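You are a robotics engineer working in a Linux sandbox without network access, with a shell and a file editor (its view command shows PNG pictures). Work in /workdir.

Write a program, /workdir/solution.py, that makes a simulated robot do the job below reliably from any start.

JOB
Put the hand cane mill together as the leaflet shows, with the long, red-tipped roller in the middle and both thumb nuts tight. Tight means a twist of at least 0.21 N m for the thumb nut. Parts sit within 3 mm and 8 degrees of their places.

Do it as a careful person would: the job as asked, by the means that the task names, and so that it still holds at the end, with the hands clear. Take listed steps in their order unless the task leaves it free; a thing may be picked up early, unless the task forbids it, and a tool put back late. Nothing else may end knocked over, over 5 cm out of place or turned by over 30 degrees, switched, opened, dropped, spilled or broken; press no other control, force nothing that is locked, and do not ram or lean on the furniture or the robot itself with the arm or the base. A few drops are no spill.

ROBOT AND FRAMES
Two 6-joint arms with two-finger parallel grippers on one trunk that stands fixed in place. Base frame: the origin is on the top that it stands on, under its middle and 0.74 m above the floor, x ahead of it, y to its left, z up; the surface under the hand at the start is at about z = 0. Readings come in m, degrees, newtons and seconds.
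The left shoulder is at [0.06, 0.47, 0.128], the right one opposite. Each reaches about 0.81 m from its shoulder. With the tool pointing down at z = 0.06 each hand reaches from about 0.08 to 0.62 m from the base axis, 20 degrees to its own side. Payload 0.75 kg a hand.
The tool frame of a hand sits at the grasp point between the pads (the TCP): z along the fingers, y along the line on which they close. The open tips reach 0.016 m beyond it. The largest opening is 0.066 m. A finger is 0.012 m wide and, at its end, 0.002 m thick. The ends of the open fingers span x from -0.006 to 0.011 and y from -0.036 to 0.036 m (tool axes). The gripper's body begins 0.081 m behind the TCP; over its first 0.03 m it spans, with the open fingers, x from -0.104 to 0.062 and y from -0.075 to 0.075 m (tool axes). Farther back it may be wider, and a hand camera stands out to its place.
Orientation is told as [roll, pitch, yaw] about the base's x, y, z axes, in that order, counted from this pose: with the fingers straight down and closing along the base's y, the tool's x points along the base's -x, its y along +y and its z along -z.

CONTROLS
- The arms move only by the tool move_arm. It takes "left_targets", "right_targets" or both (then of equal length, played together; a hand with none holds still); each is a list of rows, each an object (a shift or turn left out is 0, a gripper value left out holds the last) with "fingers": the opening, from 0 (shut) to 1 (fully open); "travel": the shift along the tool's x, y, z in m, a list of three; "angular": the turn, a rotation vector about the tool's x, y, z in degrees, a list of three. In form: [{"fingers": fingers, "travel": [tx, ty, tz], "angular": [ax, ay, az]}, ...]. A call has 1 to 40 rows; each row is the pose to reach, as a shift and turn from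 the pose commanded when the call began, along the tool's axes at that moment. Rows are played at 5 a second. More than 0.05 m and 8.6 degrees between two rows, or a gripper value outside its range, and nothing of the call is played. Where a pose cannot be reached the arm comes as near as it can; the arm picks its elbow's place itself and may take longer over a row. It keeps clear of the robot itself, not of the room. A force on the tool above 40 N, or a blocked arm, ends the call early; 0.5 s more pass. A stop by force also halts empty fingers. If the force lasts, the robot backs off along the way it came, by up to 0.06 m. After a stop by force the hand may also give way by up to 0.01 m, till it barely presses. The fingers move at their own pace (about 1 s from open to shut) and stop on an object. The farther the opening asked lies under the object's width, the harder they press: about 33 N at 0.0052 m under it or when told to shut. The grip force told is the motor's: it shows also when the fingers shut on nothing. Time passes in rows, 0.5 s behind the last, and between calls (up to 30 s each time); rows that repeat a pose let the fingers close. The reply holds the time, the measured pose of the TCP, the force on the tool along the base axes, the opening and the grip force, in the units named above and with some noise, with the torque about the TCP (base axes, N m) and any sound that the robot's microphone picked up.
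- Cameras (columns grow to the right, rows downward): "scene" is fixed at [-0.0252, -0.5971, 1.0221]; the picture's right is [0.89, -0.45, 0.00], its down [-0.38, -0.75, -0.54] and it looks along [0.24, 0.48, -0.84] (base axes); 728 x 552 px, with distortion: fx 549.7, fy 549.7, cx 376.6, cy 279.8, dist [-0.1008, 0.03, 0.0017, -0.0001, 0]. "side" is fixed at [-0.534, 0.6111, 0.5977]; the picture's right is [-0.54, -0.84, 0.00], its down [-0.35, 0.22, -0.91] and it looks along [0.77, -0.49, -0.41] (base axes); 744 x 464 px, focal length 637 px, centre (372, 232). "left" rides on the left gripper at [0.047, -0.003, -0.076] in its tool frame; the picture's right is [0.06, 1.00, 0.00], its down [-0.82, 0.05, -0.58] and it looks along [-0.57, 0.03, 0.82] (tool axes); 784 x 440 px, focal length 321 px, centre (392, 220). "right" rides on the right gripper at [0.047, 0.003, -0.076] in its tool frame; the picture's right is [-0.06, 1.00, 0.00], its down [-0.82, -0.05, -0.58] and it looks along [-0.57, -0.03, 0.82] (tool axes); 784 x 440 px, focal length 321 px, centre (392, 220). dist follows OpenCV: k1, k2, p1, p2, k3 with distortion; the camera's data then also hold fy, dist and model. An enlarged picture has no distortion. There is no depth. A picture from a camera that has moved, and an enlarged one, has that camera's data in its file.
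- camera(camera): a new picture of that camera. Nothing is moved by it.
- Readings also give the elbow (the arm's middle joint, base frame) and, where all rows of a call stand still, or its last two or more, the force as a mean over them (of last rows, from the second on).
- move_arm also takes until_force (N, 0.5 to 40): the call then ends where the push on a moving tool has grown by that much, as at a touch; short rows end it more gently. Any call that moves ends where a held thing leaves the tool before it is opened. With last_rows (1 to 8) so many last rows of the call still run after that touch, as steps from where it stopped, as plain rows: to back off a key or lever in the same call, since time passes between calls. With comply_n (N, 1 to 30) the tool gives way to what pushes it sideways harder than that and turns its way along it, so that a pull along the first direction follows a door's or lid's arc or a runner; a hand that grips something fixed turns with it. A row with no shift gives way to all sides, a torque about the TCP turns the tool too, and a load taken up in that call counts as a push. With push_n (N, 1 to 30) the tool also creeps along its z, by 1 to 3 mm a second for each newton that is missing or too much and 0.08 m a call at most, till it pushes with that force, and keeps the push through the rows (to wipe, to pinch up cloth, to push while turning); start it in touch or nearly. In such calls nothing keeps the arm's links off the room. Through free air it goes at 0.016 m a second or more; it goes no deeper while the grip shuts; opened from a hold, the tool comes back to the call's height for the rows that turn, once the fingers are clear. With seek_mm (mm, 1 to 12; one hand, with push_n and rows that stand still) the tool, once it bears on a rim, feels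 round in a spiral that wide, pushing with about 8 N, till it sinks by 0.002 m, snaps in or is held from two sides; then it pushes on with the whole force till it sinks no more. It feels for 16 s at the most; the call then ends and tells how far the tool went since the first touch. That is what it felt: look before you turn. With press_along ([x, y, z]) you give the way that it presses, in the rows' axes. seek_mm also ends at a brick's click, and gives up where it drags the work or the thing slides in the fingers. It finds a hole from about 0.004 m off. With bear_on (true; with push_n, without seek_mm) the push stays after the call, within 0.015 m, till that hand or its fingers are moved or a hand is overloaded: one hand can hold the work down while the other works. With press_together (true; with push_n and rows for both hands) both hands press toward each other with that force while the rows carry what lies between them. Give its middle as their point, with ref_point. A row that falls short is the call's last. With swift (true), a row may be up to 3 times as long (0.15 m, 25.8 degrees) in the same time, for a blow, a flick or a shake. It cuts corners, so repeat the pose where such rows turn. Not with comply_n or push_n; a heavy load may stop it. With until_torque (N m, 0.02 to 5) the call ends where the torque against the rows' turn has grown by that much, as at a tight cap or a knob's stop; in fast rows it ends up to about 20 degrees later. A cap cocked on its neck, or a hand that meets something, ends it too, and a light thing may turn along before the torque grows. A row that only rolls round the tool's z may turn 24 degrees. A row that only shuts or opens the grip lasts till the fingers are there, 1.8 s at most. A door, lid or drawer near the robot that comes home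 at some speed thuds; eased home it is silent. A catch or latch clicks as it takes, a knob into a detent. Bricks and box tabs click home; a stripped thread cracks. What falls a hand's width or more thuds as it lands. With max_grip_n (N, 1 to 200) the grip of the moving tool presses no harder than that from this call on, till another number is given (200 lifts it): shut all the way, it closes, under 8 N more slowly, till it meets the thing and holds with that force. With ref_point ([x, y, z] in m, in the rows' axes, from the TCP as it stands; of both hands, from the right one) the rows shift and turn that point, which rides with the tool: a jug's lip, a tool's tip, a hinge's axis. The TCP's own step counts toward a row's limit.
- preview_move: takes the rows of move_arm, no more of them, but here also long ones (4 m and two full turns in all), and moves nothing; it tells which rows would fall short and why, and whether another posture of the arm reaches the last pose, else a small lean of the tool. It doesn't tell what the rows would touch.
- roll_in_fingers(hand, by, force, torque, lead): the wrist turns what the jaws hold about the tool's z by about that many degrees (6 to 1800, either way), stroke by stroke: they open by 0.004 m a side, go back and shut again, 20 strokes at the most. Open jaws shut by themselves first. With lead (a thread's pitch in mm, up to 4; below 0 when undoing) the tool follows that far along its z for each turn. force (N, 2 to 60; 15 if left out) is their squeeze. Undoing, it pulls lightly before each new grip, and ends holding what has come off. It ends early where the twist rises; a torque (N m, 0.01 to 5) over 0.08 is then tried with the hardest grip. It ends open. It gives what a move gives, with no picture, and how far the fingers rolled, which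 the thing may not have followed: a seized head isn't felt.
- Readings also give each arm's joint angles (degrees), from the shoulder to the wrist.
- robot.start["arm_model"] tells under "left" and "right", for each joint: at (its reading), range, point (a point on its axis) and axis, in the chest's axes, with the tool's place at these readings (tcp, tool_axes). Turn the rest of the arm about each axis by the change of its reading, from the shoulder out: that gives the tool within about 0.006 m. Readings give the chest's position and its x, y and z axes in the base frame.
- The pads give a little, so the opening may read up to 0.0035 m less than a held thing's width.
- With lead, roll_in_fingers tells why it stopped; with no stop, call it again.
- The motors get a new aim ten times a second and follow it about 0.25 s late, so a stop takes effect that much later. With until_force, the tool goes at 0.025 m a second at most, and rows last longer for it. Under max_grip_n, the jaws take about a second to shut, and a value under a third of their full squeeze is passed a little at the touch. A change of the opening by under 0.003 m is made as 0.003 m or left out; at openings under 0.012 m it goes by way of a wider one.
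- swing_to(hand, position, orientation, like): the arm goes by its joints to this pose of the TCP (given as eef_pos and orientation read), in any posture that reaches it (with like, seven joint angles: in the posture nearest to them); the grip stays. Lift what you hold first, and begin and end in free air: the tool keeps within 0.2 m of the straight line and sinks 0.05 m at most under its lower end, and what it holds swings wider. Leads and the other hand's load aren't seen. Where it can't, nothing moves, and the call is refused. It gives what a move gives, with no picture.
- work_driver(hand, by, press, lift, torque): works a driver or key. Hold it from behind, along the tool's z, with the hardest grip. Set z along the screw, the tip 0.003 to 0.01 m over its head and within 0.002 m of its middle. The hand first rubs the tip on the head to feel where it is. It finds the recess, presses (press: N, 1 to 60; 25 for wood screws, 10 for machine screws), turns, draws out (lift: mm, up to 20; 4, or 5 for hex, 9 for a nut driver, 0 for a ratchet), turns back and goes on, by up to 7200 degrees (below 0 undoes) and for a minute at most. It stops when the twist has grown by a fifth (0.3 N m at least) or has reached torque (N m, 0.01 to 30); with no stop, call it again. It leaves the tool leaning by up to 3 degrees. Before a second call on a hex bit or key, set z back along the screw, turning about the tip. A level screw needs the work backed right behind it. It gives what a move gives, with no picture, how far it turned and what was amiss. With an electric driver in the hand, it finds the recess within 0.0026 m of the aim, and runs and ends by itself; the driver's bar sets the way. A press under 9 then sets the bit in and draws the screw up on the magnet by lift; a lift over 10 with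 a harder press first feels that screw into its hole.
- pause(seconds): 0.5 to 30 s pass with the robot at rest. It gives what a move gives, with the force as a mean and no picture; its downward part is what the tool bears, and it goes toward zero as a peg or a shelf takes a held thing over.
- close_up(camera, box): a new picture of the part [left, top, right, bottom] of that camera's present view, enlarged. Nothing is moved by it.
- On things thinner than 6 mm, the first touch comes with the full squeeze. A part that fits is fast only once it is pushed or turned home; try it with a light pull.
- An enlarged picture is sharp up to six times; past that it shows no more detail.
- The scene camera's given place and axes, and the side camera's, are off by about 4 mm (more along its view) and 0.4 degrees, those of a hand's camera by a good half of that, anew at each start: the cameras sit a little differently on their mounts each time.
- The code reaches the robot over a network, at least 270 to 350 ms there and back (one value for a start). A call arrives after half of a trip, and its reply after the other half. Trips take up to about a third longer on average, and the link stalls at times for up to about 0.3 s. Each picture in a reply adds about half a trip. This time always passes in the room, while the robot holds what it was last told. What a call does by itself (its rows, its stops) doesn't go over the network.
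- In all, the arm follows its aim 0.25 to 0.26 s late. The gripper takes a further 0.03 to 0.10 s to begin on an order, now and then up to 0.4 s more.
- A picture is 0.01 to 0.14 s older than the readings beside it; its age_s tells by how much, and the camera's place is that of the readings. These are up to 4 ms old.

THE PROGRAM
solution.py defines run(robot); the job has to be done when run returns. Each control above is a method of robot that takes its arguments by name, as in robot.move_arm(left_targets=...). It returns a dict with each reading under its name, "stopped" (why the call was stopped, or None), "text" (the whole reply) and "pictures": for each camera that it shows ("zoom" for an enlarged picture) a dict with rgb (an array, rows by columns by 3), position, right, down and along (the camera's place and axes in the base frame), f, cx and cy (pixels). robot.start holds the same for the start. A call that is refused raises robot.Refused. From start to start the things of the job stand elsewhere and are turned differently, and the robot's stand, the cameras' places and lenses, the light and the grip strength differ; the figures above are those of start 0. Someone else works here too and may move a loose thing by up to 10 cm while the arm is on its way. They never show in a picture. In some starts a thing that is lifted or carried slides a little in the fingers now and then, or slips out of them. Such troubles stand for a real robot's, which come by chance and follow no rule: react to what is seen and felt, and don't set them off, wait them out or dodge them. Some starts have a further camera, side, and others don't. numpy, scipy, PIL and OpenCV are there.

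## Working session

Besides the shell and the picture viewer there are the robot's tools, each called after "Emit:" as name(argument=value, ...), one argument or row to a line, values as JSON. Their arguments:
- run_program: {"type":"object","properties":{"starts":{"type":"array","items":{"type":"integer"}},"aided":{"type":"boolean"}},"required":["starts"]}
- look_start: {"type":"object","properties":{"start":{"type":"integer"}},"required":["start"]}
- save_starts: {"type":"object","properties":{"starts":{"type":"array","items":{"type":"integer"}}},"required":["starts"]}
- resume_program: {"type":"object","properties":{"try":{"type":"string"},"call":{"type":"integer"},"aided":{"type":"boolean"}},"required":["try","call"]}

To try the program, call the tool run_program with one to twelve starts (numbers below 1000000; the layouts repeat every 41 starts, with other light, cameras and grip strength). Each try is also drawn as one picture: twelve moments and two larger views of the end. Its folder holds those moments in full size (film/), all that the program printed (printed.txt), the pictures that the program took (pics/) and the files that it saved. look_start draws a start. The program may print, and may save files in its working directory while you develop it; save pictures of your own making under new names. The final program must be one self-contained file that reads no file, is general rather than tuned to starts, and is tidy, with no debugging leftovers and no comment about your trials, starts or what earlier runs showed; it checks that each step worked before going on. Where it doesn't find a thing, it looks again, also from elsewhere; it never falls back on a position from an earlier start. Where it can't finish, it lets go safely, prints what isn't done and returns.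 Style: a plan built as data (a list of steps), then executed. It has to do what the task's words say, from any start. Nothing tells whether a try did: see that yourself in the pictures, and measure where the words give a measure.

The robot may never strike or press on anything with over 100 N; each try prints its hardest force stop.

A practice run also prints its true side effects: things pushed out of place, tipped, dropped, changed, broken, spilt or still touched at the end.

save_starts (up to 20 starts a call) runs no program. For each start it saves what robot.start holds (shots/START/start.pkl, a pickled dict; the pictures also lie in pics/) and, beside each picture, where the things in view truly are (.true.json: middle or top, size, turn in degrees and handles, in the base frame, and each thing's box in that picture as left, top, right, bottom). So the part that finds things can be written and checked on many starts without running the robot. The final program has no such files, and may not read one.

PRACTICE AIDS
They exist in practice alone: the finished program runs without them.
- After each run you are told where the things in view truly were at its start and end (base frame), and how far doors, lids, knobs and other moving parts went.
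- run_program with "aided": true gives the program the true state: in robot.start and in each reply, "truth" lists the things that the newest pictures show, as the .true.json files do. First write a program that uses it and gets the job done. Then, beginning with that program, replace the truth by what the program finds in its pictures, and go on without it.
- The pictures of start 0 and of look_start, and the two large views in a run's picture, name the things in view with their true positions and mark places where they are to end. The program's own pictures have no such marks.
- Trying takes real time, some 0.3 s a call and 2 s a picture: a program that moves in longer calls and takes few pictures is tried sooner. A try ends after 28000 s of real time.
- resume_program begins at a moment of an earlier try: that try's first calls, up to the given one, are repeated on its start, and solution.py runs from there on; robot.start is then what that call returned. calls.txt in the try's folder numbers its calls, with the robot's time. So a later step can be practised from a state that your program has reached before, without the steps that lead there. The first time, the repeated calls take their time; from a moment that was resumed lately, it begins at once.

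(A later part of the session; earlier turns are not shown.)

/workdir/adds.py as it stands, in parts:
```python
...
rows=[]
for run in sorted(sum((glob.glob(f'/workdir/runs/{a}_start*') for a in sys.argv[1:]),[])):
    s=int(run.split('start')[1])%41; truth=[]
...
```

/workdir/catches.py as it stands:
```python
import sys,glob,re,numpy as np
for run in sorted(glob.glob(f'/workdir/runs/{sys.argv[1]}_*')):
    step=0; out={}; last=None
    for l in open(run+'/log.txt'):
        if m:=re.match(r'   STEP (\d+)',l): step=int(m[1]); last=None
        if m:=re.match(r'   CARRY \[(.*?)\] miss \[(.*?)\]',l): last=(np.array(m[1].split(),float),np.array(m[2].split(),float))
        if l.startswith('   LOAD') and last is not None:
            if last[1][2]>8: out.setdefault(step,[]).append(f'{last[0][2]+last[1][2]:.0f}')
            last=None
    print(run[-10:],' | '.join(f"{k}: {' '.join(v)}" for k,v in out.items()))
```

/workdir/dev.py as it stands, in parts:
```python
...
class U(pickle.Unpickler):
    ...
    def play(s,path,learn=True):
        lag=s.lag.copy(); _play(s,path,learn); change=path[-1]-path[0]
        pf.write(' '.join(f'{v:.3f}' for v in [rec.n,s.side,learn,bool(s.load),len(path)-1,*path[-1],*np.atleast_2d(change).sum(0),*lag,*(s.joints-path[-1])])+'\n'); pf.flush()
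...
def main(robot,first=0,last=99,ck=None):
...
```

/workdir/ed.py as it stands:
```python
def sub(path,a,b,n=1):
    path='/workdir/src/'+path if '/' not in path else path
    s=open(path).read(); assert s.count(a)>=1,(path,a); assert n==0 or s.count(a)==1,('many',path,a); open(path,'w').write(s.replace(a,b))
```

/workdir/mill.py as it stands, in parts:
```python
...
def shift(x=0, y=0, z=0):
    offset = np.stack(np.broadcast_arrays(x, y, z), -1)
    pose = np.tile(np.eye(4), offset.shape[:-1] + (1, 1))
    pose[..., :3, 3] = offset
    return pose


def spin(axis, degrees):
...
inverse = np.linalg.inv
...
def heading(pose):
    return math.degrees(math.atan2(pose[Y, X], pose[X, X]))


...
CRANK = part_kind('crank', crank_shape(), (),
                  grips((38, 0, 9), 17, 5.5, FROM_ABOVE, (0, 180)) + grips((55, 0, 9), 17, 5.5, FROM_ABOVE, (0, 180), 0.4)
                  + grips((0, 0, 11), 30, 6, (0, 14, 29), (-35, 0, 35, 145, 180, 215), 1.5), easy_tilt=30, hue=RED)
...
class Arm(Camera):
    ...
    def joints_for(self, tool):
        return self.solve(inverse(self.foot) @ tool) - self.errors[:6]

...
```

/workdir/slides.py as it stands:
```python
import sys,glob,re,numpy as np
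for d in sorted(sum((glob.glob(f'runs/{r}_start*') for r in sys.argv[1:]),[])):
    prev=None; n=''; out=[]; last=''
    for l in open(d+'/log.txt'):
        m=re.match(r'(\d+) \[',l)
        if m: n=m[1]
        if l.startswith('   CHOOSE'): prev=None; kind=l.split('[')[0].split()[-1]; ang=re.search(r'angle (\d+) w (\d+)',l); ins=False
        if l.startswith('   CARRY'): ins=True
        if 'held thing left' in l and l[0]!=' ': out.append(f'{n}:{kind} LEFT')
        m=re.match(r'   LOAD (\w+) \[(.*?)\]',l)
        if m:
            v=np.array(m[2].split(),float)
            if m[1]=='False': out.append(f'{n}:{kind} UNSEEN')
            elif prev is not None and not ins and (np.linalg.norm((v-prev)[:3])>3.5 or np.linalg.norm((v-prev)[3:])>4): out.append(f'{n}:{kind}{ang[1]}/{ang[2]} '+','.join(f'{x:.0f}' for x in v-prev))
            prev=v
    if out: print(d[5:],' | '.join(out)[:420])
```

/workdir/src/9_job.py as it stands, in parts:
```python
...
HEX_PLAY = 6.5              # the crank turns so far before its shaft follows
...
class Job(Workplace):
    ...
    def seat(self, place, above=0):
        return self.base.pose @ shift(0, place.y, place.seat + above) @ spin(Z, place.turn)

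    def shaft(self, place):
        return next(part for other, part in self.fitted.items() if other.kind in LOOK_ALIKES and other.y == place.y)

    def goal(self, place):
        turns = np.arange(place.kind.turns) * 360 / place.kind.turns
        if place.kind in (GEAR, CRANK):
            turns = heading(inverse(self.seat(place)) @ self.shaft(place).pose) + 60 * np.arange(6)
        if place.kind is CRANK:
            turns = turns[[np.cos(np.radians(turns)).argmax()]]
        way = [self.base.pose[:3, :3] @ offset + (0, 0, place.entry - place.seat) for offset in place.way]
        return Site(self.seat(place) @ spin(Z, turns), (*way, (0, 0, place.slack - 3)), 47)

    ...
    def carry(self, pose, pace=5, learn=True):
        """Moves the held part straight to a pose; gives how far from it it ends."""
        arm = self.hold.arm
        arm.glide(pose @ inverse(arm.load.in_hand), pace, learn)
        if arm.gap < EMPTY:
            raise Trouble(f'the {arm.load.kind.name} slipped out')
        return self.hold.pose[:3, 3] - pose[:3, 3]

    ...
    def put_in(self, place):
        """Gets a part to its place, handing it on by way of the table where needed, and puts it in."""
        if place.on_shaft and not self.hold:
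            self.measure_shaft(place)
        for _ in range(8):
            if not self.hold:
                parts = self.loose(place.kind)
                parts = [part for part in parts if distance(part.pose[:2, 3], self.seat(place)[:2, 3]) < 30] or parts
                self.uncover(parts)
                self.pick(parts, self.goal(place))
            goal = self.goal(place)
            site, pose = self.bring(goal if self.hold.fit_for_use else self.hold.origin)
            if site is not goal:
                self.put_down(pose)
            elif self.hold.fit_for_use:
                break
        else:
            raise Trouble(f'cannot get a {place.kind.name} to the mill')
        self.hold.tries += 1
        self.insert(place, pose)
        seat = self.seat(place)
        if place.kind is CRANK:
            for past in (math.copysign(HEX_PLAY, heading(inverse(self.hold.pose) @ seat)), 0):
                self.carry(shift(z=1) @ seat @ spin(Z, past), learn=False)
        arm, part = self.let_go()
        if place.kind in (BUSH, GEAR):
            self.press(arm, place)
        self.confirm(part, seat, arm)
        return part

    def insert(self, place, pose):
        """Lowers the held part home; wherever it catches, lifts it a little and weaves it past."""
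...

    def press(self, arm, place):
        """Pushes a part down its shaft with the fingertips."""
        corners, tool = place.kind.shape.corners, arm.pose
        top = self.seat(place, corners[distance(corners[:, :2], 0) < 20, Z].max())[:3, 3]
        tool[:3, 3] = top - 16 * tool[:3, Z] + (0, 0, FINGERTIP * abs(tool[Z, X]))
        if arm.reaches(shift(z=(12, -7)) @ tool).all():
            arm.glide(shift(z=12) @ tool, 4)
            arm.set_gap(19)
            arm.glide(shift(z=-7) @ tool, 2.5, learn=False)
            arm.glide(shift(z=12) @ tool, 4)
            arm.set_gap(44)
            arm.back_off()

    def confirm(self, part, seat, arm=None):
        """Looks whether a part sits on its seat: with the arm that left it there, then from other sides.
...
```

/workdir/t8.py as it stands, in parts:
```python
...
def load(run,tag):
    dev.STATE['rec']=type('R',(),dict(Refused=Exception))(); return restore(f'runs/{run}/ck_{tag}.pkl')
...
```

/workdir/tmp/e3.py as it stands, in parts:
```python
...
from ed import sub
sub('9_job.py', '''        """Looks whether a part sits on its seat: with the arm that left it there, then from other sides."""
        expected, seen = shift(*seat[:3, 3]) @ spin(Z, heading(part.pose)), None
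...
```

Emit:
run_program(
  starts=[44,49,52,53,55,58,59,60,61,64],
)

```text
start 44: the program ran to its end; ended at 2052 s after 750 calls; force stops 0; side effects: none; picture: runs/049_start44/film.png
truly, at the start (base frame, m): bronze bush middle [0.337, 0.299, 0.009], turned -28.0 degrees; short roller middle [0.51, 0.262, 0.064], turned -41.0 degrees; gear middle [0.114, -0.116, 0.011], turned -138.0 degrees; bronze bush middle [0.1, -0.031, 0.009], turned 95.0 degrees; long roller middle [0.29, 0.158, 0.075], turned 177.0 degrees; gear middle [0.382, -0.231, 0.011], turned -100.0 degrees; bronze bush middle [0.191, 0.099, 0.009], turned 44.0 degrees; short roller middle [0.277, 0.445, 0.064], turned 122.0 degrees; gear middle [0.187, -0.405, 0.011], turned -5.0 degrees; spacer tube middle [0.425, 0.175, 0.062], turned -90.0 degrees; spacer tube middle [0.425, 0.125, 0.062], turned -90.0 degrees; bridge plate middle [0.434, -0.048, 0.006], turned -79.0 degrees; crank middle [0.194, -0.053, 0.037], turned 77.0 degrees; thumb nut middle [0.197, -0.198, 0.009], turned -109.0 degrees; thumb nut middle [0.46, -0.384, 0.009], turned -144.0 degrees; draining block middle [0.425, 0.265, 0.02], turned -90.0 degrees
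truly, at the end (base frame, m): bronze bush middle [0.3, 0.0, 0.118], turned -57.0 degrees; short roller middle [0.3, 0.0, 0.084], turned -75.0 degrees; gear middle [0.3, 0.0, 0.138], turned 105.0 degrees; bronze bush middle [0.3, -0.099, 0.118], turned 76.0 degrees; long roller middle [0.3, -0.05, 0.095], turned 150.0 degrees; gear middle [0.299, -0.05, 0.138], turned -152.0 degrees; bronze bush middle [0.3, -0.05, 0.118], turned -12.0 degrees; short roller middle [0.3, -0.099, 0.084], turned 15.0 degrees; gear middle [0.3, -0.099, 0.138], turned -45.0 degrees; spacer tube middle [0.3, -0.155, 0.07], turned -164.0 degrees; spacer tube middle [0.3, 0.055, 0.07], turned -128.0 degrees; bridge plate middle [0.299, -0.05, 0.115], turned -90.0 degrees; crank middle [0.299, -0.103, 0.184], turned -90.0 degrees; thumb nut middle [0.3, -0.155, 0.13], turned -156.0 degrees; thumb nut middle [0.3, 0.055, 0.13], turned -110.0 degrees
DONE
750 calls cpu 148 MB 338

start 49: the program ran to its end; ended at 2434 s after 885 calls; force stops 0; side effects: none; picture: runs/049_start49/film.png
truly, at the start (base frame, m): bronze bush middle [0.342, 0.1, 0.009], turned -173.0 degrees; short roller middle [0.339, 0.299, 0.064], turned 82.0 degrees; gear middle [0.127, -0.035, 0.011], turned -17.0 degrees; bronze bush middle [0.135, 0.044, 0.009], turned -73.0 degrees; long roller middle [0.222, 0.274, 0.075], turned -39.0 degrees; gear middle [0.303, -0.455, 0.011], turned 2.0 degrees; bronze bush middle [0.162, 0.199, 0.009], turned 135.0 degrees; short roller middle [0.33, 0.393, 0.064], turned -73.0 degrees; gear middle [0.281, -0.541, 0.011], turned -30.0 degrees; spacer tube middle [0.445, 0.201, 0.062], turned -89.0 degrees; spacer tube middle [0.446, 0.151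, 0.062], turned -89.0 degrees; bridge plate middle [0.436, -0.118, 0.006], turned -100.0 degrees; crank middle [0.502, -0.348, 0.037], turned 143.0 degrees; thumb nut middle [0.133, -0.112, 0.009], turned 23.0 degrees; thumb nut middle [0.173, -0.31, 0.009], turned 171.0 degrees; draining block middle [0.443, 0.291, 0.02], turned -89.0 degrees
truly, at the end (base frame, m): bronze bush middle [0.3, -0.099, 0.118], turned 121.0 degrees; short roller middle [0.3, -0.099, 0.084], turned 30.0 degrees; gear middle [0.3, -0.099, 0.138], turned 30.0 degrees; long roller middle [0.3, -0.05, 0.095], turned -32.0 degrees; gear middle [0.3, -0.05, 0.138], turned 140.0 degrees; short roller middle [0.3, 0.0, 0.084], turned -119.0 degrees; gear middle [0.3, 0.0, 0.138], turned 62.0 degrees; spacer tube middle [0.3, 0.055, 0.07], turned -128.0 degrees; spacer tube middle [0.3, -0.155, 0.07], turned -156.0 degrees; bridge plate middle [0.301, -0.05, 0.115], turned -90.0 degrees; crank middle [0.299, -0.103, 0.183], turned -92.0 degrees; thumb nut middle [0.3, -0.155, 0.13], turned -168.0 degrees; thumb nut middle [0.3, 0.055, 0.13], turned 69.0 degrees
Trying to fit the right gear: right arm stopped: stopped in row 6 (right hand): the held thing left the tool; the commanded pose is now the measured one
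DONE
885 calls cpu 168 MB 337

start 52: the program ran to its end; ended at 2165 s after 796 calls; force stops 0; side effects: none; picture: runs/049_start52/film.png
truly, at the start (base frame, m): bronze bush middle [0.188, 0.148, 0.009], turned -169.0 degrees; short roller middle [0.333, 0.329, 0.064], turned 89.0 degrees; gear middle [0.128, 0.02, 0.011], turned 120.0 degrees; bronze bush middle [0.316, 0.259, 0.009], turned -173.0 degrees; long roller middle [0.493, 0.217, 0.075], turned -92.0 degrees; gear middle [0.278, -0.264, 0.011], turned 166.0 degrees; bronze bush middle [0.163, 0.205, 0.009], turned 13.0 degrees; short roller middle [0.303, 0.534, 0.064], turned 108.0 degrees; gear middle [0.075, -0.254, 0.011], turned 152.0 degrees; spacer tube middle [0.425, 0.275, 0.062], turned -90.0 degrees; spacer tube middle [0.425, 0.225, 0.062], turned -90.0 degrees; bridge plate middle [0.464, 0.037, 0.006], turned 84.0 degrees; crank middle [0.404, -0.314, 0.037], turned 19.0 degrees; thumb nut middle [0.364, -0.197, 0.009], turned 49.0 degrees; thumb nut middle [0.196, -0.24, 0.009], turned -32.0 degrees; draining block middle [0.425, 0.365, 0.02], turned -90.0 degrees
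truly, at the end (base frame, m): bronze bush middle [0.301, 0.0, 0.118], turned 178.0 degrees; short roller middle [0.3, 0.0, 0.084], turned 46.0 degrees; gear middle [0.3, 0.099, 0.138], turned -153.0 degrees; bronze bush middle [0.3, 0.05, 0.118], turned 169.0 degrees; long roller middle [0.3, 0.05, 0.095], turned -90.0 degrees; gear middle [0.3, 0.05, 0.138], turned 22.0 degrees; short roller middle [0.3, 0.099, 0.084], turned 27.0 degrees; gear middle [0.3, 0.001, 0.138], turned 46.0 degrees; spacer tube middle [0.3, 0.155, 0.07], turned -126.0 degrees; spacer tube middle [0.3, -0.055, 0.07], turned 128.0 degrees; bridge plate middle [0.3, 0.049, 0.115], turned 90.0 degrees; crank middle [0.3, -0.003, 0.184], turned -90.0 degrees; thumb nut middle [0.3, -0.055, 0.13], turned 30.0 degrees; thumb nut middle [0.3, 0.155, 0.13], turned 166.0 degrees; draining block middle [0.425, 0.364, 0.02], turned -90.0 degrees
Trying to fit the left gear: left arm stopped: stopped in row 6 (left hand): the held thing left the tool; the commanded pose is now the measured one
DONE
796 calls cpu 163 MB 341

start 53: the program ran to its end; ended at 2036 s after 767 calls; force stops 0; side effects: none; picture: runs/049_start53/film.png
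truly, at the start (base frame, m): bronze bush middle [0.15, 0.324, 0.009], turned -153.0 degrees; short roller middle [0.236, 0.165, 0.064], turned 136.0 degrees; gear middle [0.42, -0.284, 0.011], turned 33.0 degrees; bronze bush middle [0.472, 0.418, 0.009], turned -175.0 degrees; long roller middle [0.428, 0.085, 0.075], turned -17.0 degrees; gear middle [0.018, -0.244, 0.011], turned -128.0 degrees; bronze bush middle [0.349, 0.096, 0.009], turned 117.0 degrees; short roller middle [0.244, 0.386, 0.064], turned 3.0 degrees; gear middle [0.239, -0.233, 0.011], turned 102.0 degrees; spacer tube middle [0.375, 0.225, 0.062], turned -90.0 degrees; spacer tube middle [0.375, 0.175, 0.062], turned -90.0 degrees; bridge plate middle [0.405, -0.094, 0.006], turned -77.0 degrees; crank middle [0.357, -0.435, 0.037], turned 9.0 degrees; thumb nut middle [0.082, -0.025, 0.009], turned -55.0 degrees; thumb nut middle [0.172, -0.24, 0.009], turned -44.0 degrees; draining block middle [0.375, 0.315, 0.02], turned -90.0 degrees
truly, at the end (base frame, m): bronze bush middle [0.25, -0.049, 0.118], turned 41.0 degrees; short roller middle [0.25, 0.05, 0.084], turned 134.0 degrees; gear middle [0.25, 0.05, 0.138], turned 73.0 degrees; bronze bush middle [0.25, 0.0, 0.118], turned 103.0 degrees; long roller middle [0.25, 0.0, 0.095], turned -89.0 degrees; gear middle [0.25, -0.049, 0.138], turned -136.0 degrees; bronze bush middle [0.25, 0.05, 0.118], turned 82.0 degrees; short roller middle [0.25, -0.049, 0.084], turned -76.0 degrees; gear middle [0.25, 0.0, 0.138], turned 99.0 degrees; spacer tube middle [0.25, 0.105, 0.07], turned -127.0 degrees; spacer tube middle [0.249, -0.105, 0.07], turned -152.0 degrees; bridge plate middle [0.251, 0.001, 0.115], turned -90.0 degrees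; crank middle [0.251, -0.053, 0.184], turned -89.0 degrees; thumb nut middle [0.25, 0.105, 0.13], turned -69.0 degrees; thumb nut middle [0.25, -0.105, 0.13], turned -123.0 degrees; draining block middle [0.375, 0.315, 0.02], turned -90.0 degrees
DONE
767 calls cpu 144 MB 345

start 55: the program ran to its end; ended at 2253 s after 817 calls; force stops 0; side effects: none; picture: runs/049_start55/film.png
truly, at the start (base frame, m): bronze bush middle [0.21, 0.073, 0.009], turned -91.0 degrees; short roller middle [0.316, 0.298, 0.064], turned 78.0 degrees; gear middle [0.591, -0.146, 0.011], turned 148.0 degrees; bronze bush middle [0.11, 0.314, 0.009], turned -161.0 degrees; long roller middle [0.159, 0.173, 0.075], turned -74.0 degrees; gear middle [0.154, -0.328, 0.011], turned -51.0 degrees; bronze bush middle [0.547, 0.368, 0.009], turned 170.0 degrees; short roller middle [0.314, 0.532, 0.064], turned 14.0 degrees; gear middle [0.285, -0.448, 0.011], turned 26.0 degrees; spacer tube middle [0.441, 0.277, 0.062], turned -87.0 degrees; spacer tube middle [0.444, 0.227, 0.062], turned -87.0 degrees; bridge plate middle [0.42, -0.026, 0.006], turned -82.0 degrees; crank middle [0.388, -0.278, 0.037], turned 52.0 degrees; thumb nut middle [0.131, 0.098, 0.009], turned 113.0 degrees; thumb nut middle [0.287, -0.148, 0.009], turned 69.0 degrees; draining block middle [0.436, 0.366, 0.02], turned -87.0 degrees
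truly, at the end (base frame, m): bronze bush middle [0.3, 0.0, 0.118], turned -125.0 degrees; short roller middle [0.3, 0.0, 0.084], turned 46.0 degrees; gear middle [0.3, 0.0, 0.138], turned 166.0 degrees; bronze bush middle [0.3, 0.05, 0.118], turned 93.0 degrees; long roller middle [0.3, 0.05, 0.095], turned -30.0 degrees; gear middle [0.3, 0.099, 0.138], turned -60.0 degrees; bronze bush middle [0.3, 0.099, 0.118], turned 175.0 degrees; short roller middle [0.3, 0.1, 0.084], turned -60.0 degrees; gear middle [0.3, 0.05, 0.138], turned -98.0 degrees; spacer tube middle [0.3, -0.055, 0.07], turned -129.0 degrees; spacer tube middle [0.3, 0.155, 0.07], turned -115.0 degrees; bridge plate middle [0.299, 0.049, 0.115], turned -90.0 degrees; crank middle [0.3, -0.003, 0.183], turned -90.0 degrees; thumb nut middle [0.3, 0.155, 0.13], turned -156.0 degrees; thumb nut middle [0.3, -0.055, 0.13], turned 106.0 degrees; draining block middle [0.436, 0.366, 0.02], turned -87.0 degrees
Trying to fit the middle bush: the bronze bush is not where it was
DONE
817 calls cpu 172 MB 342

start 58: the program ran to its end; ended at 2163 s after 777 calls; force stops 0; side effects: none; picture: runs/049_start58/film.png
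truly, at the start (base frame, m): bronze bush middle [0.172, -0.025, 0.009], turned 117.0 degrees; short roller middle [0.528, 0.267, 0.064], turned 76.0 degrees; gear middle [0.165, 0.101, 0.011], turned 80.0 degrees; bronze bush middle [0.157, 0.27, 0.009], turned -91.0 degrees; long roller middle [0.281, 0.313, 0.075], turned 7.0 degrees; gear middle [0.402, -0.426, 0.011], turned -26.0 degrees; bronze bush middle [0.337, 0.472, 0.009], turned -73.0 degrees; short roller middle [0.549, 0.417, 0.064], turned 173.0 degrees; gear middle [0.218, -0.336, 0.011], turned -121.0 degrees; spacer tube middle [0.425, 0.175, 0.062], turned -90.0 degrees; spacer tube middle [0.425, 0.125, 0.062], turned -90.0 degrees; bridge plate middle [0.421, -0.046, 0.006], turned -95.0 degrees; crank middle [0.381, -0.279, 0.037], turned 1.0 degrees; thumb nut middle [0.14, -0.173, 0.009], turned 165.0 degrees; thumb nut middle [0.109, -0.328, 0.009], turned -114.0 degrees; draining block middle [0.425, 0.265, 0.02], turned -90.0 degrees
truly, at the end (base frame, m): bronze bush middle [0.3, -0.05, 0.118], turned 27.0 degrees; short roller middle [0.3, 0.0, 0.084], turned 44.0 degrees; gear middle [0.3, -0.099, 0.138], turned -29.0 degrees; bronze bush middle [0.3, -0.099, 0.118], turned 95.0 degrees; long roller middle [0.3, -0.05, 0.095], turned -30.0 degrees; gear middle [0.3, -0.05, 0.138], turned 30.0 degrees; bronze bush middle [0.3, 0.0, 0.118], turned -129.0 degrees; short roller middle [0.3, -0.1, 0.084], turned 91.0 degrees; gear middle [0.3, 0.0, 0.138], turned -75.0 degrees; spacer tube middle [0.3, -0.155, 0.07], turned 96.0 degrees; spacer tube middle [0.301, 0.055, 0.07], turned -113.0 degrees; bridge plate middle [0.3, -0.05, 0.115], turned -90.0 degrees; crank middle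 [0.3, -0.104, 0.183], turned -90.0 degrees; thumb nut middle [0.3, 0.055, 0.13], turned 12.0 degrees; thumb nut middle [0.3, -0.155, 0.13], turned 148.0 degrees
DONE
777 calls cpu 154 MB 336

start 59: the program ran to its end; ended at 2379 s after 873 calls; force stops 0; side effects: none; picture: runs/049_start59/film.png
truly, at the start (base frame, m): bronze bush middle [0.268, 0.231, 0.009], turned 176.0 degrees; short roller middle [0.547, 0.222, 0.024], turned 89.0 degrees; gear middle [0.225, -0.596, 0.011], turned -94.0 degrees; bronze bush middle [0.14, 0.05, 0.009], turned -136.0 degrees; long roller middle [0.296, 0.369, 0.075], turned -73.0 degrees; gear middle [0.131, -0.133, 0.011], turned 117.0 degrees; bronze bush middle [0.354, 0.09, 0.009], turned 176.0 degrees; short roller middle [0.136, 0.295, 0.064], turned 75.0 degrees; gear middle [0.181, -0.341, 0.011], turned 30.0 degrees; spacer tube middle [0.425, 0.075, 0.062], turned -90.0 degrees; spacer tube middle [0.425, 0.025, 0.062], turned -90.0 degrees; bridge plate middle [0.45, -0.216, 0.006], turned -101.0 degrees; crank middle [0.597, -0.386, 0.037], turned -49.0 degrees; thumb nut middle [0.274, -0.383, 0.009], turned -11.0 degrees; thumb nut middle [0.281, -0.518, 0.009], turned 30.0 degrees; draining block middle [0.425, 0.165, 0.02], turned -90.0 degrees
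truly, at the end (base frame, m): bronze bush middle [0.3, -0.15, 0.118], turned 111.0 degrees; short roller middle [0.3, -0.199, 0.084], turned 90.0 degrees; gear middle [0.3, -0.15, 0.138], turned 21.0 degrees; bronze bush middle [0.3, -0.199, 0.118], turned 116.0 degrees; long roller middle [0.3, -0.15, 0.095], turned -91.0 degrees; gear middle [0.3, -0.199, 0.138], turned -150.0 degrees; bronze bush middle [0.3, -0.1, 0.118], turned 131.0 degrees; short roller middle [0.3, -0.101, 0.084], turned -151.0 degrees; gear middle [0.3, -0.101, 0.138], turned 30.0 degrees; spacer tube middle [0.3, -0.045, 0.07], turned -143.0 degrees; spacer tube middle [0.3, -0.255, 0.07], turned -96.0 degrees; bridge plate middle [0.299, -0.15, 0.115], turned -90.0 degrees; crank middle [0.299, -0.203, 0.184], turned -91.0 degrees; thumb nut middle [0.3, -0.255, 0.13], turned -19.0 degrees; thumb nut middle [0.3, -0.045, 0.13], turned 118.0 degrees
DONE
873 calls cpu 164 MB 341

start 60: the program ran to its end; ended at 2142 s after 788 calls; force stops 0; side effects: none; picture: runs/049_start60/film.png
truly, at the start (base frame, m): bronze bush middle [0.153, -0.021, 0.009], turned 19.0 degrees; short roller middle [0.525, 0.376, 0.064], turned 57.0 degrees; gear middle [0.441, -0.364, 0.011], turned -98.0 degrees; bronze bush middle [0.248, 0.245, 0.009], turned -135.0 degrees; long roller middle [0.351, 0.209, 0.075], turned 111.0 degrees; gear middle [0.187, -0.391, 0.011], turned -20.0 degrees; bronze bush middle [0.191, 0.369, 0.009], turned -176.0 degrees; short roller middle [0.31, 0.467, 0.064], turned -126.0 degrees; gear middle [0.218, -0.555, 0.011], turned 175.0 degrees; spacer tube middle [0.425, 0.175, 0.062], turned -90.0 degrees; spacer tube middle [0.425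, 0.125, 0.062], turned -90.0 degrees; bridge plate middle [0.461, -0.149, 0.006], turned 83.0 degrees; crank middle [0.295, -0.309, 0.037], turned 84.0 degrees; thumb nut middle [0.179, -0.222, 0.009], turned -137.0 degrees; thumb nut middle [0.362, -0.466, 0.009], turned -103.0 degrees; draining block middle [0.425, 0.265, 0.02], turned -90.0 degrees
truly, at the end (base frame, m): bronze bush middle [0.3, -0.05, 0.118], turned -81.0 degrees; short roller middle [0.3, -0.099, 0.084], turned -105.0 degrees; gear middle [0.3, -0.05, 0.138], turned -39.0 degrees; bronze bush middle [0.3, 0.0, 0.118], turned -142.0 degrees; long roller middle [0.3, -0.05, 0.095], turned 89.0 degrees; gear middle [0.3, -0.099, 0.138], turned -45.0 degrees; bronze bush middle [0.3, -0.099, 0.118], turned 159.0 degrees; short roller middle [0.3, 0.0, 0.084], turned 179.0 degrees; gear middle [0.3, 0.0, 0.138], turned 179.0 degrees; spacer tube middle [0.3, 0.055, 0.07], turned -126.0 degrees; spacer tube middle [0.3, -0.155, 0.07], turned -173.0 degrees; bridge plate middle [0.299, -0.05, 0.115], turned 90.0 degrees; crank middle [0.299, -0.103, 0.184], turned -91.0 degrees; thumb nut middle [0.3, -0.155, 0.13], turned 159.0 degrees; thumb nut middle [0.3, 0.055, 0.13], turned 101.0 degrees
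DONE
788 calls cpu 145 MB 351

start 61: the program ran to its end; ended at 2096 s after 770 calls; force stops 0; side effects: none; picture: runs/049_start61/film.png
truly, at the start (base frame, m): bronze bush middle [0.186, 0.366, 0.009], turned 123.0 degrees; short roller middle [0.501, 0.258, 0.064], turned -89.0 degrees; gear middle [0.09, -0.114, 0.011], turned 174.0 degrees; bronze bush middle [0.421, 0.057, 0.009], turned 174.0 degrees; long roller middle [0.254, 0.181, 0.075], turned -15.0 degrees; gear middle [0.388, -0.462, 0.011], turned -35.0 degrees; bronze bush middle [0.08, 0.184, 0.009], turned 87.0 degrees; short roller middle [0.261, 0.52, 0.064], turned -47.0 degrees; gear middle [0.167, -0.345, 0.011], turned 57.0 degrees; spacer tube middle [0.375, 0.175, 0.062], turned -90.0 degrees; spacer tube middle [0.375, 0.125, 0.062], turned -90.0 degrees; bridge plate middle [0.402, -0.147, 0.006], turned -87.0 degrees; crank middle [0.301, -0.287, 0.037], turned 64.0 degrees; thumb nut middle [0.161, -0.237, 0.009], turned 63.0 degrees; thumb nut middle [0.451, -0.332, 0.009], turned 176.0 degrees; draining block middle [0.375, 0.265, 0.02], turned -90.0 degrees
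truly, at the end (base frame, m): bronze bush middle [0.25, -0.001, 0.118], turned -66.0 degrees; short roller middle [0.25, -0.001, 0.084], turned -149.0 degrees; gear middle [0.251, -0.098, 0.138], turned 73.0 degrees; bronze bush middle [0.25, -0.05, 0.118], turned -141.0 degrees; long roller middle [0.25, -0.05, 0.095], turned -31.0 degrees; gear middle [0.25, -0.05, 0.138], turned 21.0 degrees; bronze bush middle [0.25, -0.099, 0.118], turned 171.0 degrees; short roller middle [0.25, -0.099, 0.084], turned -107.0 degrees; gear middle [0.25, 0.0, 0.138], turned -150.0 degrees; spacer tube middle [0.25, -0.155, 0.07], turned -98.0 degrees; spacer tube middle [0.25, 0.055, 0.07], turned -105.0 degrees; bridge plate middle [0.25, -0.049, 0.115], turned -90.0 degrees; crank middle [0.249, -0.103, 0.183], turned -91.0 degrees; thumb nut middle [0.25, -0.155, 0.13], turned -18.0 degrees; thumb nut middle [0.25, 0.055, 0.13], turned -152.0 degrees; draining block middle [0.375, 0.265, 0.02], turned -90.0 degrees
DONE
770 calls cpu 154 MB 330

start 64: the program ran to its end; ended at 2127 s after 762 calls; force stops 0; side effects: none; picture: runs/049_start64/film.png
truly, at the start (base frame, m): bronze bush middle [0.392, -0.011, 0.009], turned -125.0 degrees; short roller middle [0.247, 0.404, 0.064], turned 41.0 degrees; gear middle [0.321, -0.324, 0.011], turned -172.0 degrees; bronze bush middle [0.086, 0.068, 0.009], turned 75.0 degrees; long roller middle [0.054, 0.21, 0.075], turned -30.0 degrees; gear middle [0.191, -0.215, 0.011], turned 113.0 degrees; bronze bush middle [0.498, 0.232, 0.009], turned 77.0 degrees; short roller middle [0.563, 0.426, 0.064], turned -132.0 degrees; gear middle [0.415, -0.408, 0.011], turned 174.0 degrees; spacer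 tube middle [0.402, 0.177, 0.062], turned -89.0 degrees; spacer tube middle [0.403, 0.127, 0.062], turned -89.0 degrees; bridge plate middle [0.476, -0.104, 0.006], turned -94.0 degrees; crank middle [0.318, -0.448, 0.037], turned 85.0 degrees; thumb nut middle [0.161, 0.037, 0.009], turned -137.0 degrees; thumb nut middle [0.182, -0.343, 0.009], turned 54.0 degrees; draining block middle [0.4, 0.267, 0.02], turned -89.0 degrees
truly, at the end (base frame, m): bronze bush middle [0.3, -0.001, 0.118], turned -177.0 degrees; short roller middle [0.3, -0.001, 0.084], turned 0.0 degrees; gear middle [0.301, -0.1, 0.138], turned -134.0 degrees; bronze bush middle [0.3, -0.1, 0.118], turned 135.0 degrees; long roller middle [0.3, -0.05, 0.095], turned 31.0 degrees; gear middle [0.3, -0.001, 0.138], turned 120.0 degrees; bronze bush middle [0.3, -0.05, 0.118], turned -126.0 degrees; short roller middle [0.3, -0.1, 0.084], turned 165.0 degrees; gear middle [0.3, -0.05, 0.138], turned -141.0 degrees; spacer tube middle [0.3, 0.054, 0.07], turned -109.0 degrees; spacer tube middle [0.3, -0.154, 0.07], turned 173.0 degrees; bridge plate middle [0.299, -0.05, 0.115], turned -90.0 degrees; crank middle [0.3, -0.103, 0.184], turned -89.0 degrees; thumb nut middle [0.3, 0.055, 0.13], turned -19.0 degrees; thumb nut middle [0.3, -0.155, 0.13], turned -110.0 degrees
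DONE
762 calls cpu 151 MB 340
```

```bash
cd /workdir && cat > tmp/e5.py <<'EOF'
import sys; sys.path.insert(0,'/workdir')
from ed import sub
sub('9_job.py', '''        seat = self.seat(place)
        if place.kind is CRANK:
            for past in (math.copysign(HEX_PLAY, heading(inverse(self.hold.pose) @ seat)), 0):
                self.carry(shift(z=1) @ seat @ spin(Z, past), learn=False)
''', '''        if place.kind is CRANK:
            self.wind(self.seat(place))
''')
sub('9_job.py', '''        self.confirm(part, seat, arm)
        return part
''', '''        self.confirm(part, self.seat(place), arm)
        return part
''')
sub('9_job.py', '''    def press(self, arm, place):
''', '''    def wind(self, seat):
        """Turns the held crank to its place, to and fro, so that it and its gear end square on their shaft."""
        arm, start = self.hold.arm, heading(inverse(seat) @ self.hold.pose)
        stops = (start, *math.copysign(HEX_PLAY, start) * np.array((-2.2, 1, 0)))
        for a, b in itertools.pairwise(stops):
            poses = shift(z=1) @ seat @ spin(Z, np.linspace(a, b, int(abs(b - a) / 2.5) + 2))
            arm.play(arm.joints_for(poses @ inverse(arm.load.in_hand)), learn=False)

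    def press(self, arm, place):
''')
EOF
python3 tmp/e5.py; python3 build.py; for s in 52 59 64; do grep "CHECKPOINT 18" runs/049_start$s/log.txt; done; python3 catches.py 049; python3 slides.py 049; python3 adds.py 049 | head -30
cat > solution.py <<'EOF'
import sys,os; sys.path.insert(0,'/workdir')
import dev
def run(robot):
    n=os.getcwd().split('start')[-1]
    dev.main(robot, 19, 99, f'/workdir/runs/049_start{n}/ck_18.pkl')
EOF
```

```text
   CHECKPOINT 18 call 762
   CHECKPOINT 18 call 841
   CHECKPOINT 18 call 726
49_start44 
49_start49 8: 118
49_start52 
49_start53 
49_start55 
49_start58 15: 120
49_start59 
49_start60 8: 119
49_start61 
49_start64 15: 114
049_start49 419:nut0/30 -1,-1,4,3,-2,0 | 771:gear LEFT
049_start52 673:gear LEFT
049_start61 551:bush7/30 -1,0,4,-2,-3,-0
bridge plate 10 median 0.75 lowest: [(0.58, 4, '49_44', 1, '0'), (0.66, 1, '49_59', 1, '0'), (0.66, 2, '49_53', 1, '0'), (0.72, 5, '49_55', 1, '0'), (0.73, 4, '49_61', 1, '0'), (0.75, 4, '49_52', 1, '0'), (0.76, 0, '49_49', 1, '0'), (0.77, 1, '49_60', 1, '0'), (0.78, 1, '49_58', 1, '0')]
bronze bush 27 median 0.62 lowest: [(0.53, 5, '49_44', 1, '0'), (0.54, 5, '49_55', 1, '0'), (0.55, 1, '49_53', 1, '0'), (0.58, 4, '49_61', 1, '0'), (0.59, 4, '49_44', 1, '0'), (0.6, 1, '49_53', 1, '0'), (0.61, 0, '49_49', 1, '0'), (0.61, 1, '49_64', 1, '0'), (0.61, 2, '49_64', 1, '0')]
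crank 10 median 0.64 lowest: [(0.6, 5, '49_44', 1, '0'), (0.61, 2, '49_59', 1, '0'), (0.62, 1, '49_60', 1, '0'), (0.62, 4, '49_61', 1, '0'), (0.63, 1, '49_49', 1, '0'), (0.64, 0, '49_64', 1, '0'), (0.67, 2, '49_53', 1, '0'), (0.67, 2, '49_58', 1, '0'), (0.67, 4, '49_55', 1, '0')]
draining block 10 median 0.7 lowest: [(0.65, 1, '49_49', 1, '0'), (0.66, 4, '49_52', 1, '0'), (0.67, 6, '49_44', 1, '0'), (0.68, 1, '49_53', 1, '0'), (0.69, 2, '49_64', 1, '0'), (0.7, 2, '49_60', 1, '0'), (0.72, 6, '49_55', 1, '0'), (0.73, 0, '49_58', 1, '0'), (0.73, 6, '49_61', 1, '0')]
gear 23 median 0.66 lowest: [(0.52, 2, '49_59', 1, '0'), (0.56, 3, '49_53', 1, '0'), (0.56, 3, '49_53', 1, '0'), (0.56, 4, '49_61', 1, '0'), (0.57, 2, '49_53', 1, '0'), (0.59, 1, '49_64', 1, '0'), (0.59, 4, '49_52', 1, '0'), (0.63, 0, '49_49', 1, '0'), (0.63, 1, '49_49', 18, '0')]
leaflet 10 median 0.53 lowest: [(0.45, 999, '49_49', 1, '0'), (0.49, 999, '49_53', 1, '1'), (0.5, 999, '49_61', 1, '1'), (0.51, 999, '49_55', 1, '0'), (0.53, 999, '49_52', 1, '0'), (0.53, 999, '49_58', 1, '0'), (0.54, 999, '49_44', 1, '1'), (0.54, 999, '49_64', 1, '1'), (0.56, 999, '49_60', 1, '0')]
long roller 10 median 0.6 lowest: [(0.55, 5, '49_44', 1, '0'), (0.56, 1, '49_53', 1, '0'), (0.56, 4, '49_52', 1, '0'), (0.56, 5, '49_61', 1, '0'), (0.58, 2, '49_60', 1, '0'), (0.6, 1, '49_49', 1, '0'), (0.6, 2, '49_59', 1, '0'), (0.62, 1, '49_58', 1, '0'), (0.63, 5, '49_55', 1, '0')]
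short roller 20 median 0.55 lowest: [(0.44, 1, '49_49', 1, '0'), (0.46, 3, '49_59', 1, '90'), (0.48, 1, '49_49', 1, '0'), (0.52, 1, '49_64', 1, '0'), (0.52, 4, '49_52', 1, '0'), (0.53, 5, '49_44', 1, '0'), (0.53, 5, '49_55', 1, '0'), (0.53, 6, '49_61', 1, '0'), (0.54, 0, '49_58', 1, '0')]
spacer tube 14 median 0.58 lowest: [(0.48, 5, '49_44', 1, '0'), (0.5, 0, '49_49', 1, '0'), (0.55, 5, '49_61', 1, '0'), (0.56, 2, '49_53', 1, '0'), (0.56, 4, '49_52', 1, '0'), (0.56, 5, '49_61', 1, '0'), (0.57, 5, '49_44', 1, '0'), (0.58, 0, '49_49', 1, '0'), (0.58, 2, '49_59', 1, '0')]
thumb nut 20 median 0.63 lowest: [(0.57, 2, '49_59', 1, '0'), (0.59, 3, '49_52', 1, '0'), (0.59, 4, '49_61', 1, '0'), (0.61, 1, '49_49', 1, '0'), (0.61, 2, '49_53', 1, '0'), (0.61, 4, '49_52', 1, '0'), (0.62, 3, '49_44', 1, '0'), (0.62, 3, '49_55', 1, '0'), (0.63, 1, '49_49', 1, '0')]
```

Emit:
resume_program(
  try="049_start52",
  call=762,
)

```text
start 52: the program ran to its end; ended at 2172 s after 35 calls; force stops 0; side effects: none; picture: runs/050_start52/film.png
truly, at the start (base frame, m): bronze bush middle [0.188, 0.148, 0.009], turned -169.0 degrees; short roller middle [0.333, 0.329, 0.064], turned 89.0 degrees; gear middle [0.128, 0.02, 0.011], turned 120.0 degrees; bronze bush middle [0.316, 0.259, 0.009], turned -173.0 degrees; long roller middle [0.493, 0.217, 0.075], turned -92.0 degrees; gear middle [0.278, -0.264, 0.011], turned 166.0 degrees; bronze bush middle [0.163, 0.205, 0.009], turned 13.0 degrees; short roller middle [0.303, 0.534, 0.064], turned 108.0 degrees; gear middle [0.075, -0.254, 0.011], turned 152.0 degrees; spacer tube middle [0.425, 0.275, 0.062], turned -90.0 degrees; spacer tube middle [0.425, 0.225, 0.062], turned -90.0 degrees; bridge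 plate middle [0.464, 0.037, 0.006], turned 84.0 degrees; crank middle [0.404, -0.314, 0.037], turned 19.0 degrees; thumb nut middle [0.364, -0.197, 0.009], turned 49.0 degrees; thumb nut middle [0.196, -0.24, 0.009], turned -32.0 degrees; draining block middle [0.425, 0.365, 0.02], turned -90.0 degrees
truly, at the end (base frame, m): bronze bush middle [0.301, 0.0, 0.118], turned 178.0 degrees; short roller middle [0.3, 0.0, 0.084], turned 46.0 degrees; gear middle [0.3, 0.099, 0.138], turned -153.0 degrees; bronze bush middle [0.3, 0.049, 0.118], turned 173.0 degrees; long roller middle [0.3, 0.05, 0.095], turned -91.0 degrees; gear middle [0.3, 0.05, 0.138], turned 30.0 degrees; bronze bush middle [0.3, 0.099, 0.118], turned 18.0 degrees; short roller middle [0.3, 0.099, 0.084], turned 27.0 degrees; gear middle [0.3, 0.001, 0.138], turned 46.0 degrees; spacer tube middle [0.3, 0.155, 0.07], turned -126.0 degrees; spacer tube middle [0.3, -0.055, 0.07], turned 128.0 degrees; bridge plate middle [0.3, 0.049, 0.115], turned 90.0 degrees; crank middle [0.3, -0.004, 0.183], turned -90.0 degrees; thumb nut middle [0.3, -0.055, 0.13], turned 30.0 degrees; thumb nut middle [0.3, 0.155, 0.13], turned 166.0 degrees; draining block middle [0.425, 0.364, 0.02], turned -90.0 degrees
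DONE
35 calls cpu 4 MB 214
```

```bash
cd /workdir; grep -h "ADD leaflet" -B1 runs/04[3-9]*/log.txt | grep -o "lle[0-9]*([-0-9,]*)=[0-9.]*" | cut -d= -f2 | sort -n | uniq -c | tail -30 | tr '\n' ' '; echo; for d in runs/04[4569]*; do grep -L "ADD leaflet" $d/log.txt; done
```

```text
      1 0.47       4 0.48 
```

```bash
cd /workdir && cat adds.py; for d in runs/04[4569]*; do grep -m1 "CANDS.*lle" $d/log.txt | grep -o "lle[0-9]*([-0-9,]*)=[0-9.]*" | head -3 | tr '\n' ' '; grep -c "ADD leaflet" $d/log.txt; done
```

```text
import sys,glob,re,json,numpy as np
rows=[]
for run in sorted(sum((glob.glob(f'/workdir/runs/{a}_start*') for a in sys.argv[1:]),[])):
    s=int(run.split('start')[1])%41; truth=[]
    for f in glob.glob(f'/workdir/shots/{s}/pics/*.true.json'):
        d=json.load(open(f)); truth+=(d if isinstance(d,list) else d.get('things',d))
    step=0; c=''; n=0
    for l in open(run+'/log.txt'):
        if l.startswith('   STEP'): step=int(l.split()[1])
        if l[0].isdigit(): n=l.split()[0]
        if 'CANDS' in l: c=l
        m=re.match(r'   ADD (.*) \[(.*)\] (\d+)',l)
        if m and step:
            p=np.array(list(map(float,m[2].split()))); name=m[1]
            cs=[(float(x[4]),x) for x in re.findall(r'(\w{3})(\d+)\((-?\d+),(-?\d+)\)=(-?[\d.]+)',c) if x[0]==name[0]+name.split()[-1][:2] and abs(float(x[2])-p[0])<2 and abs(float(x[3])-p[1])<2]
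            d=min([np.hypot(*(np.array(t['centre'][:2])*1000-p[:2])) for t in truth if t['name']==name],default=999)
            rows.append((name,max(cs)[0] if cs else -1,round(d),run.split('/')[-1],step,n,m[3]))
for name in sorted({r[0] for r in rows}):
    rs=sorted(r for r in rows if r[0]==name and r[1]>0)
    print(name,len(rs),'median',rs[len(rs)//2][1] if rs else '', 'lowest:',[(r[1],r[2],r[3][1:3]+'_'+r[3][9:],r[4],r[6]) for r in rs[:9]])
lle0(634,77)=0.52 lle0(635,76)=0.52 lle0(637,76)=0.52 1
lle0(535,-174)=0.60 lle0(534,-177)=0.60 lle0(528,-275)=0.41 1
lle0(593,-64)=0.57 lle0(592,-64)=0.56 lle0(595,-167)=0.34 1
lle0(642,-172)=0.57 lle0(643,-173)=0.56 lle0(642,-170)=0.56 1
lle0(577,-58)=0.56 lle0(576,-61)=0.56 lle0(577,-60)=0.56 1
lle0(582,-96)=0.55 lle0(582,-99)=0.55 lle0(574,-3)=0.40 1
lle1(640,-36)=0.57 lle1(640,-34)=0.57 lle0(641,-32)=0.57 1
lle0(637,-121)=0.55 lle0(635,-123)=0.55 lle0(636,-123)=0.55 1
lle0(603,16)=0.59 lle0(603,18)=0.56 lle0(600,16)=0.56 1
lle0(620,-57)=0.53 lle0(622,-56)=0.52 lle0(613,-159)=0.37 1
lle1(635,103)=0.52 lle1(633,103)=0.52 lle1(634,107)=0.51 1
lle0(628,45)=0.55 lle0(629,45)=0.55 lle0(630,46)=0.54 1
lle0(623,67)=0.58 lle0(622,68)=0.58 lle0(636,169)=0.41 1
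lle0(628,-113)=0.54 lle0(629,-112)=0.54 lle0(630,-112)=0.54 1
lle0(611,4)=0.48 lle0(609,-13)=0.48 lle0(606,-6)=0.48 1
lle1(612,156)=0.59 lle0(614,158)=0.56 lle1(612,147)=0.56 1
lle0(641,-19)=0.52 lle0(641,-4)=0.52 lle0(643,-18)=0.50 1
lle0(650,230)=0.67 lle0(648,232)=0.66 lle1(650,233)=0.64 1
lle0(635,-65)=0.58 lle0(636,-64)=0.58 lle0(635,-64)=0.57 1
lle0(629,-181)=0.60 lle0(632,-180)=0.58 lle0(627,-181)=0.57 1
lle1(616,4)=0.48 lle0(611,-2)=0.48 lle0(609,1)=0.48 1
lle0(630,124)=0.60 lle0(627,129)=0.60 lle0(628,125)=0.60 1
lle0(642,-136)=0.52 lle0(645,-133)=0.52 lle0(643,-138)=0.51 1
lle1(652,13)=0.54 lle1(652,14)=0.51 lle1(650,23)=0.48 1
lle0(638,-253)=0.62 lle0(641,-252)=0.62 lle0(641,-254)=0.61 1
lle0(552,-14)=0.50 lle0(555,-11)=0.50 lle0(550,-13)=0.49 1
lle0(536,-167)=0.44 lle0(533,-174)=0.43 lle0(533,-187)=0.41 1
lle1(583,-98)=0.53 lle1(583,-100)=0.50 lle0(585,-104)=0.46 1
lle0(632,117)=0.42 lle0(629,115)=0.42 lle0(630,121)=0.42 1
lle1(603,11)=0.49 lle1(603,15)=0.49 lle1(603,19)=0.49 1
lle1(623,-53)=0.54 lle0(617,-55)=0.52 lle1(625,-50)=0.48 1
lle0(635,-11)=0.45 lle0(635,-6)=0.44 lle0(635,-3)=0.44 1
lle0(636,81)=0.53 lle0(636,76)=0.52 lle0(637,-28)=0.36 1
lle1(603,74)=0.49 lle1(601,82)=0.48 lle0(607,86)=0.42 1
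lle0(656,118)=0.51 lle0(654,116)=0.51 lle0(655,106)=0.44 1
lle0(591,-62)=0.53 lle0(593,-67)=0.51 lle0(591,-67)=0.51 1
lle0(647,-28)=0.57 lle0(647,-24)=0.56 lle0(648,-19)=0.56 1
lle0(638,-174)=0.56 lle0(639,-174)=0.56 lle0(643,-172)=0.54 1
lle1(576,-63)=0.50 lle1(577,-64)=0.50 lle1(575,-57)=0.49 1
lle1(640,-36)=0.54 lle1(641,-37)=0.54 lle0(639,-28)=0.51 1
```

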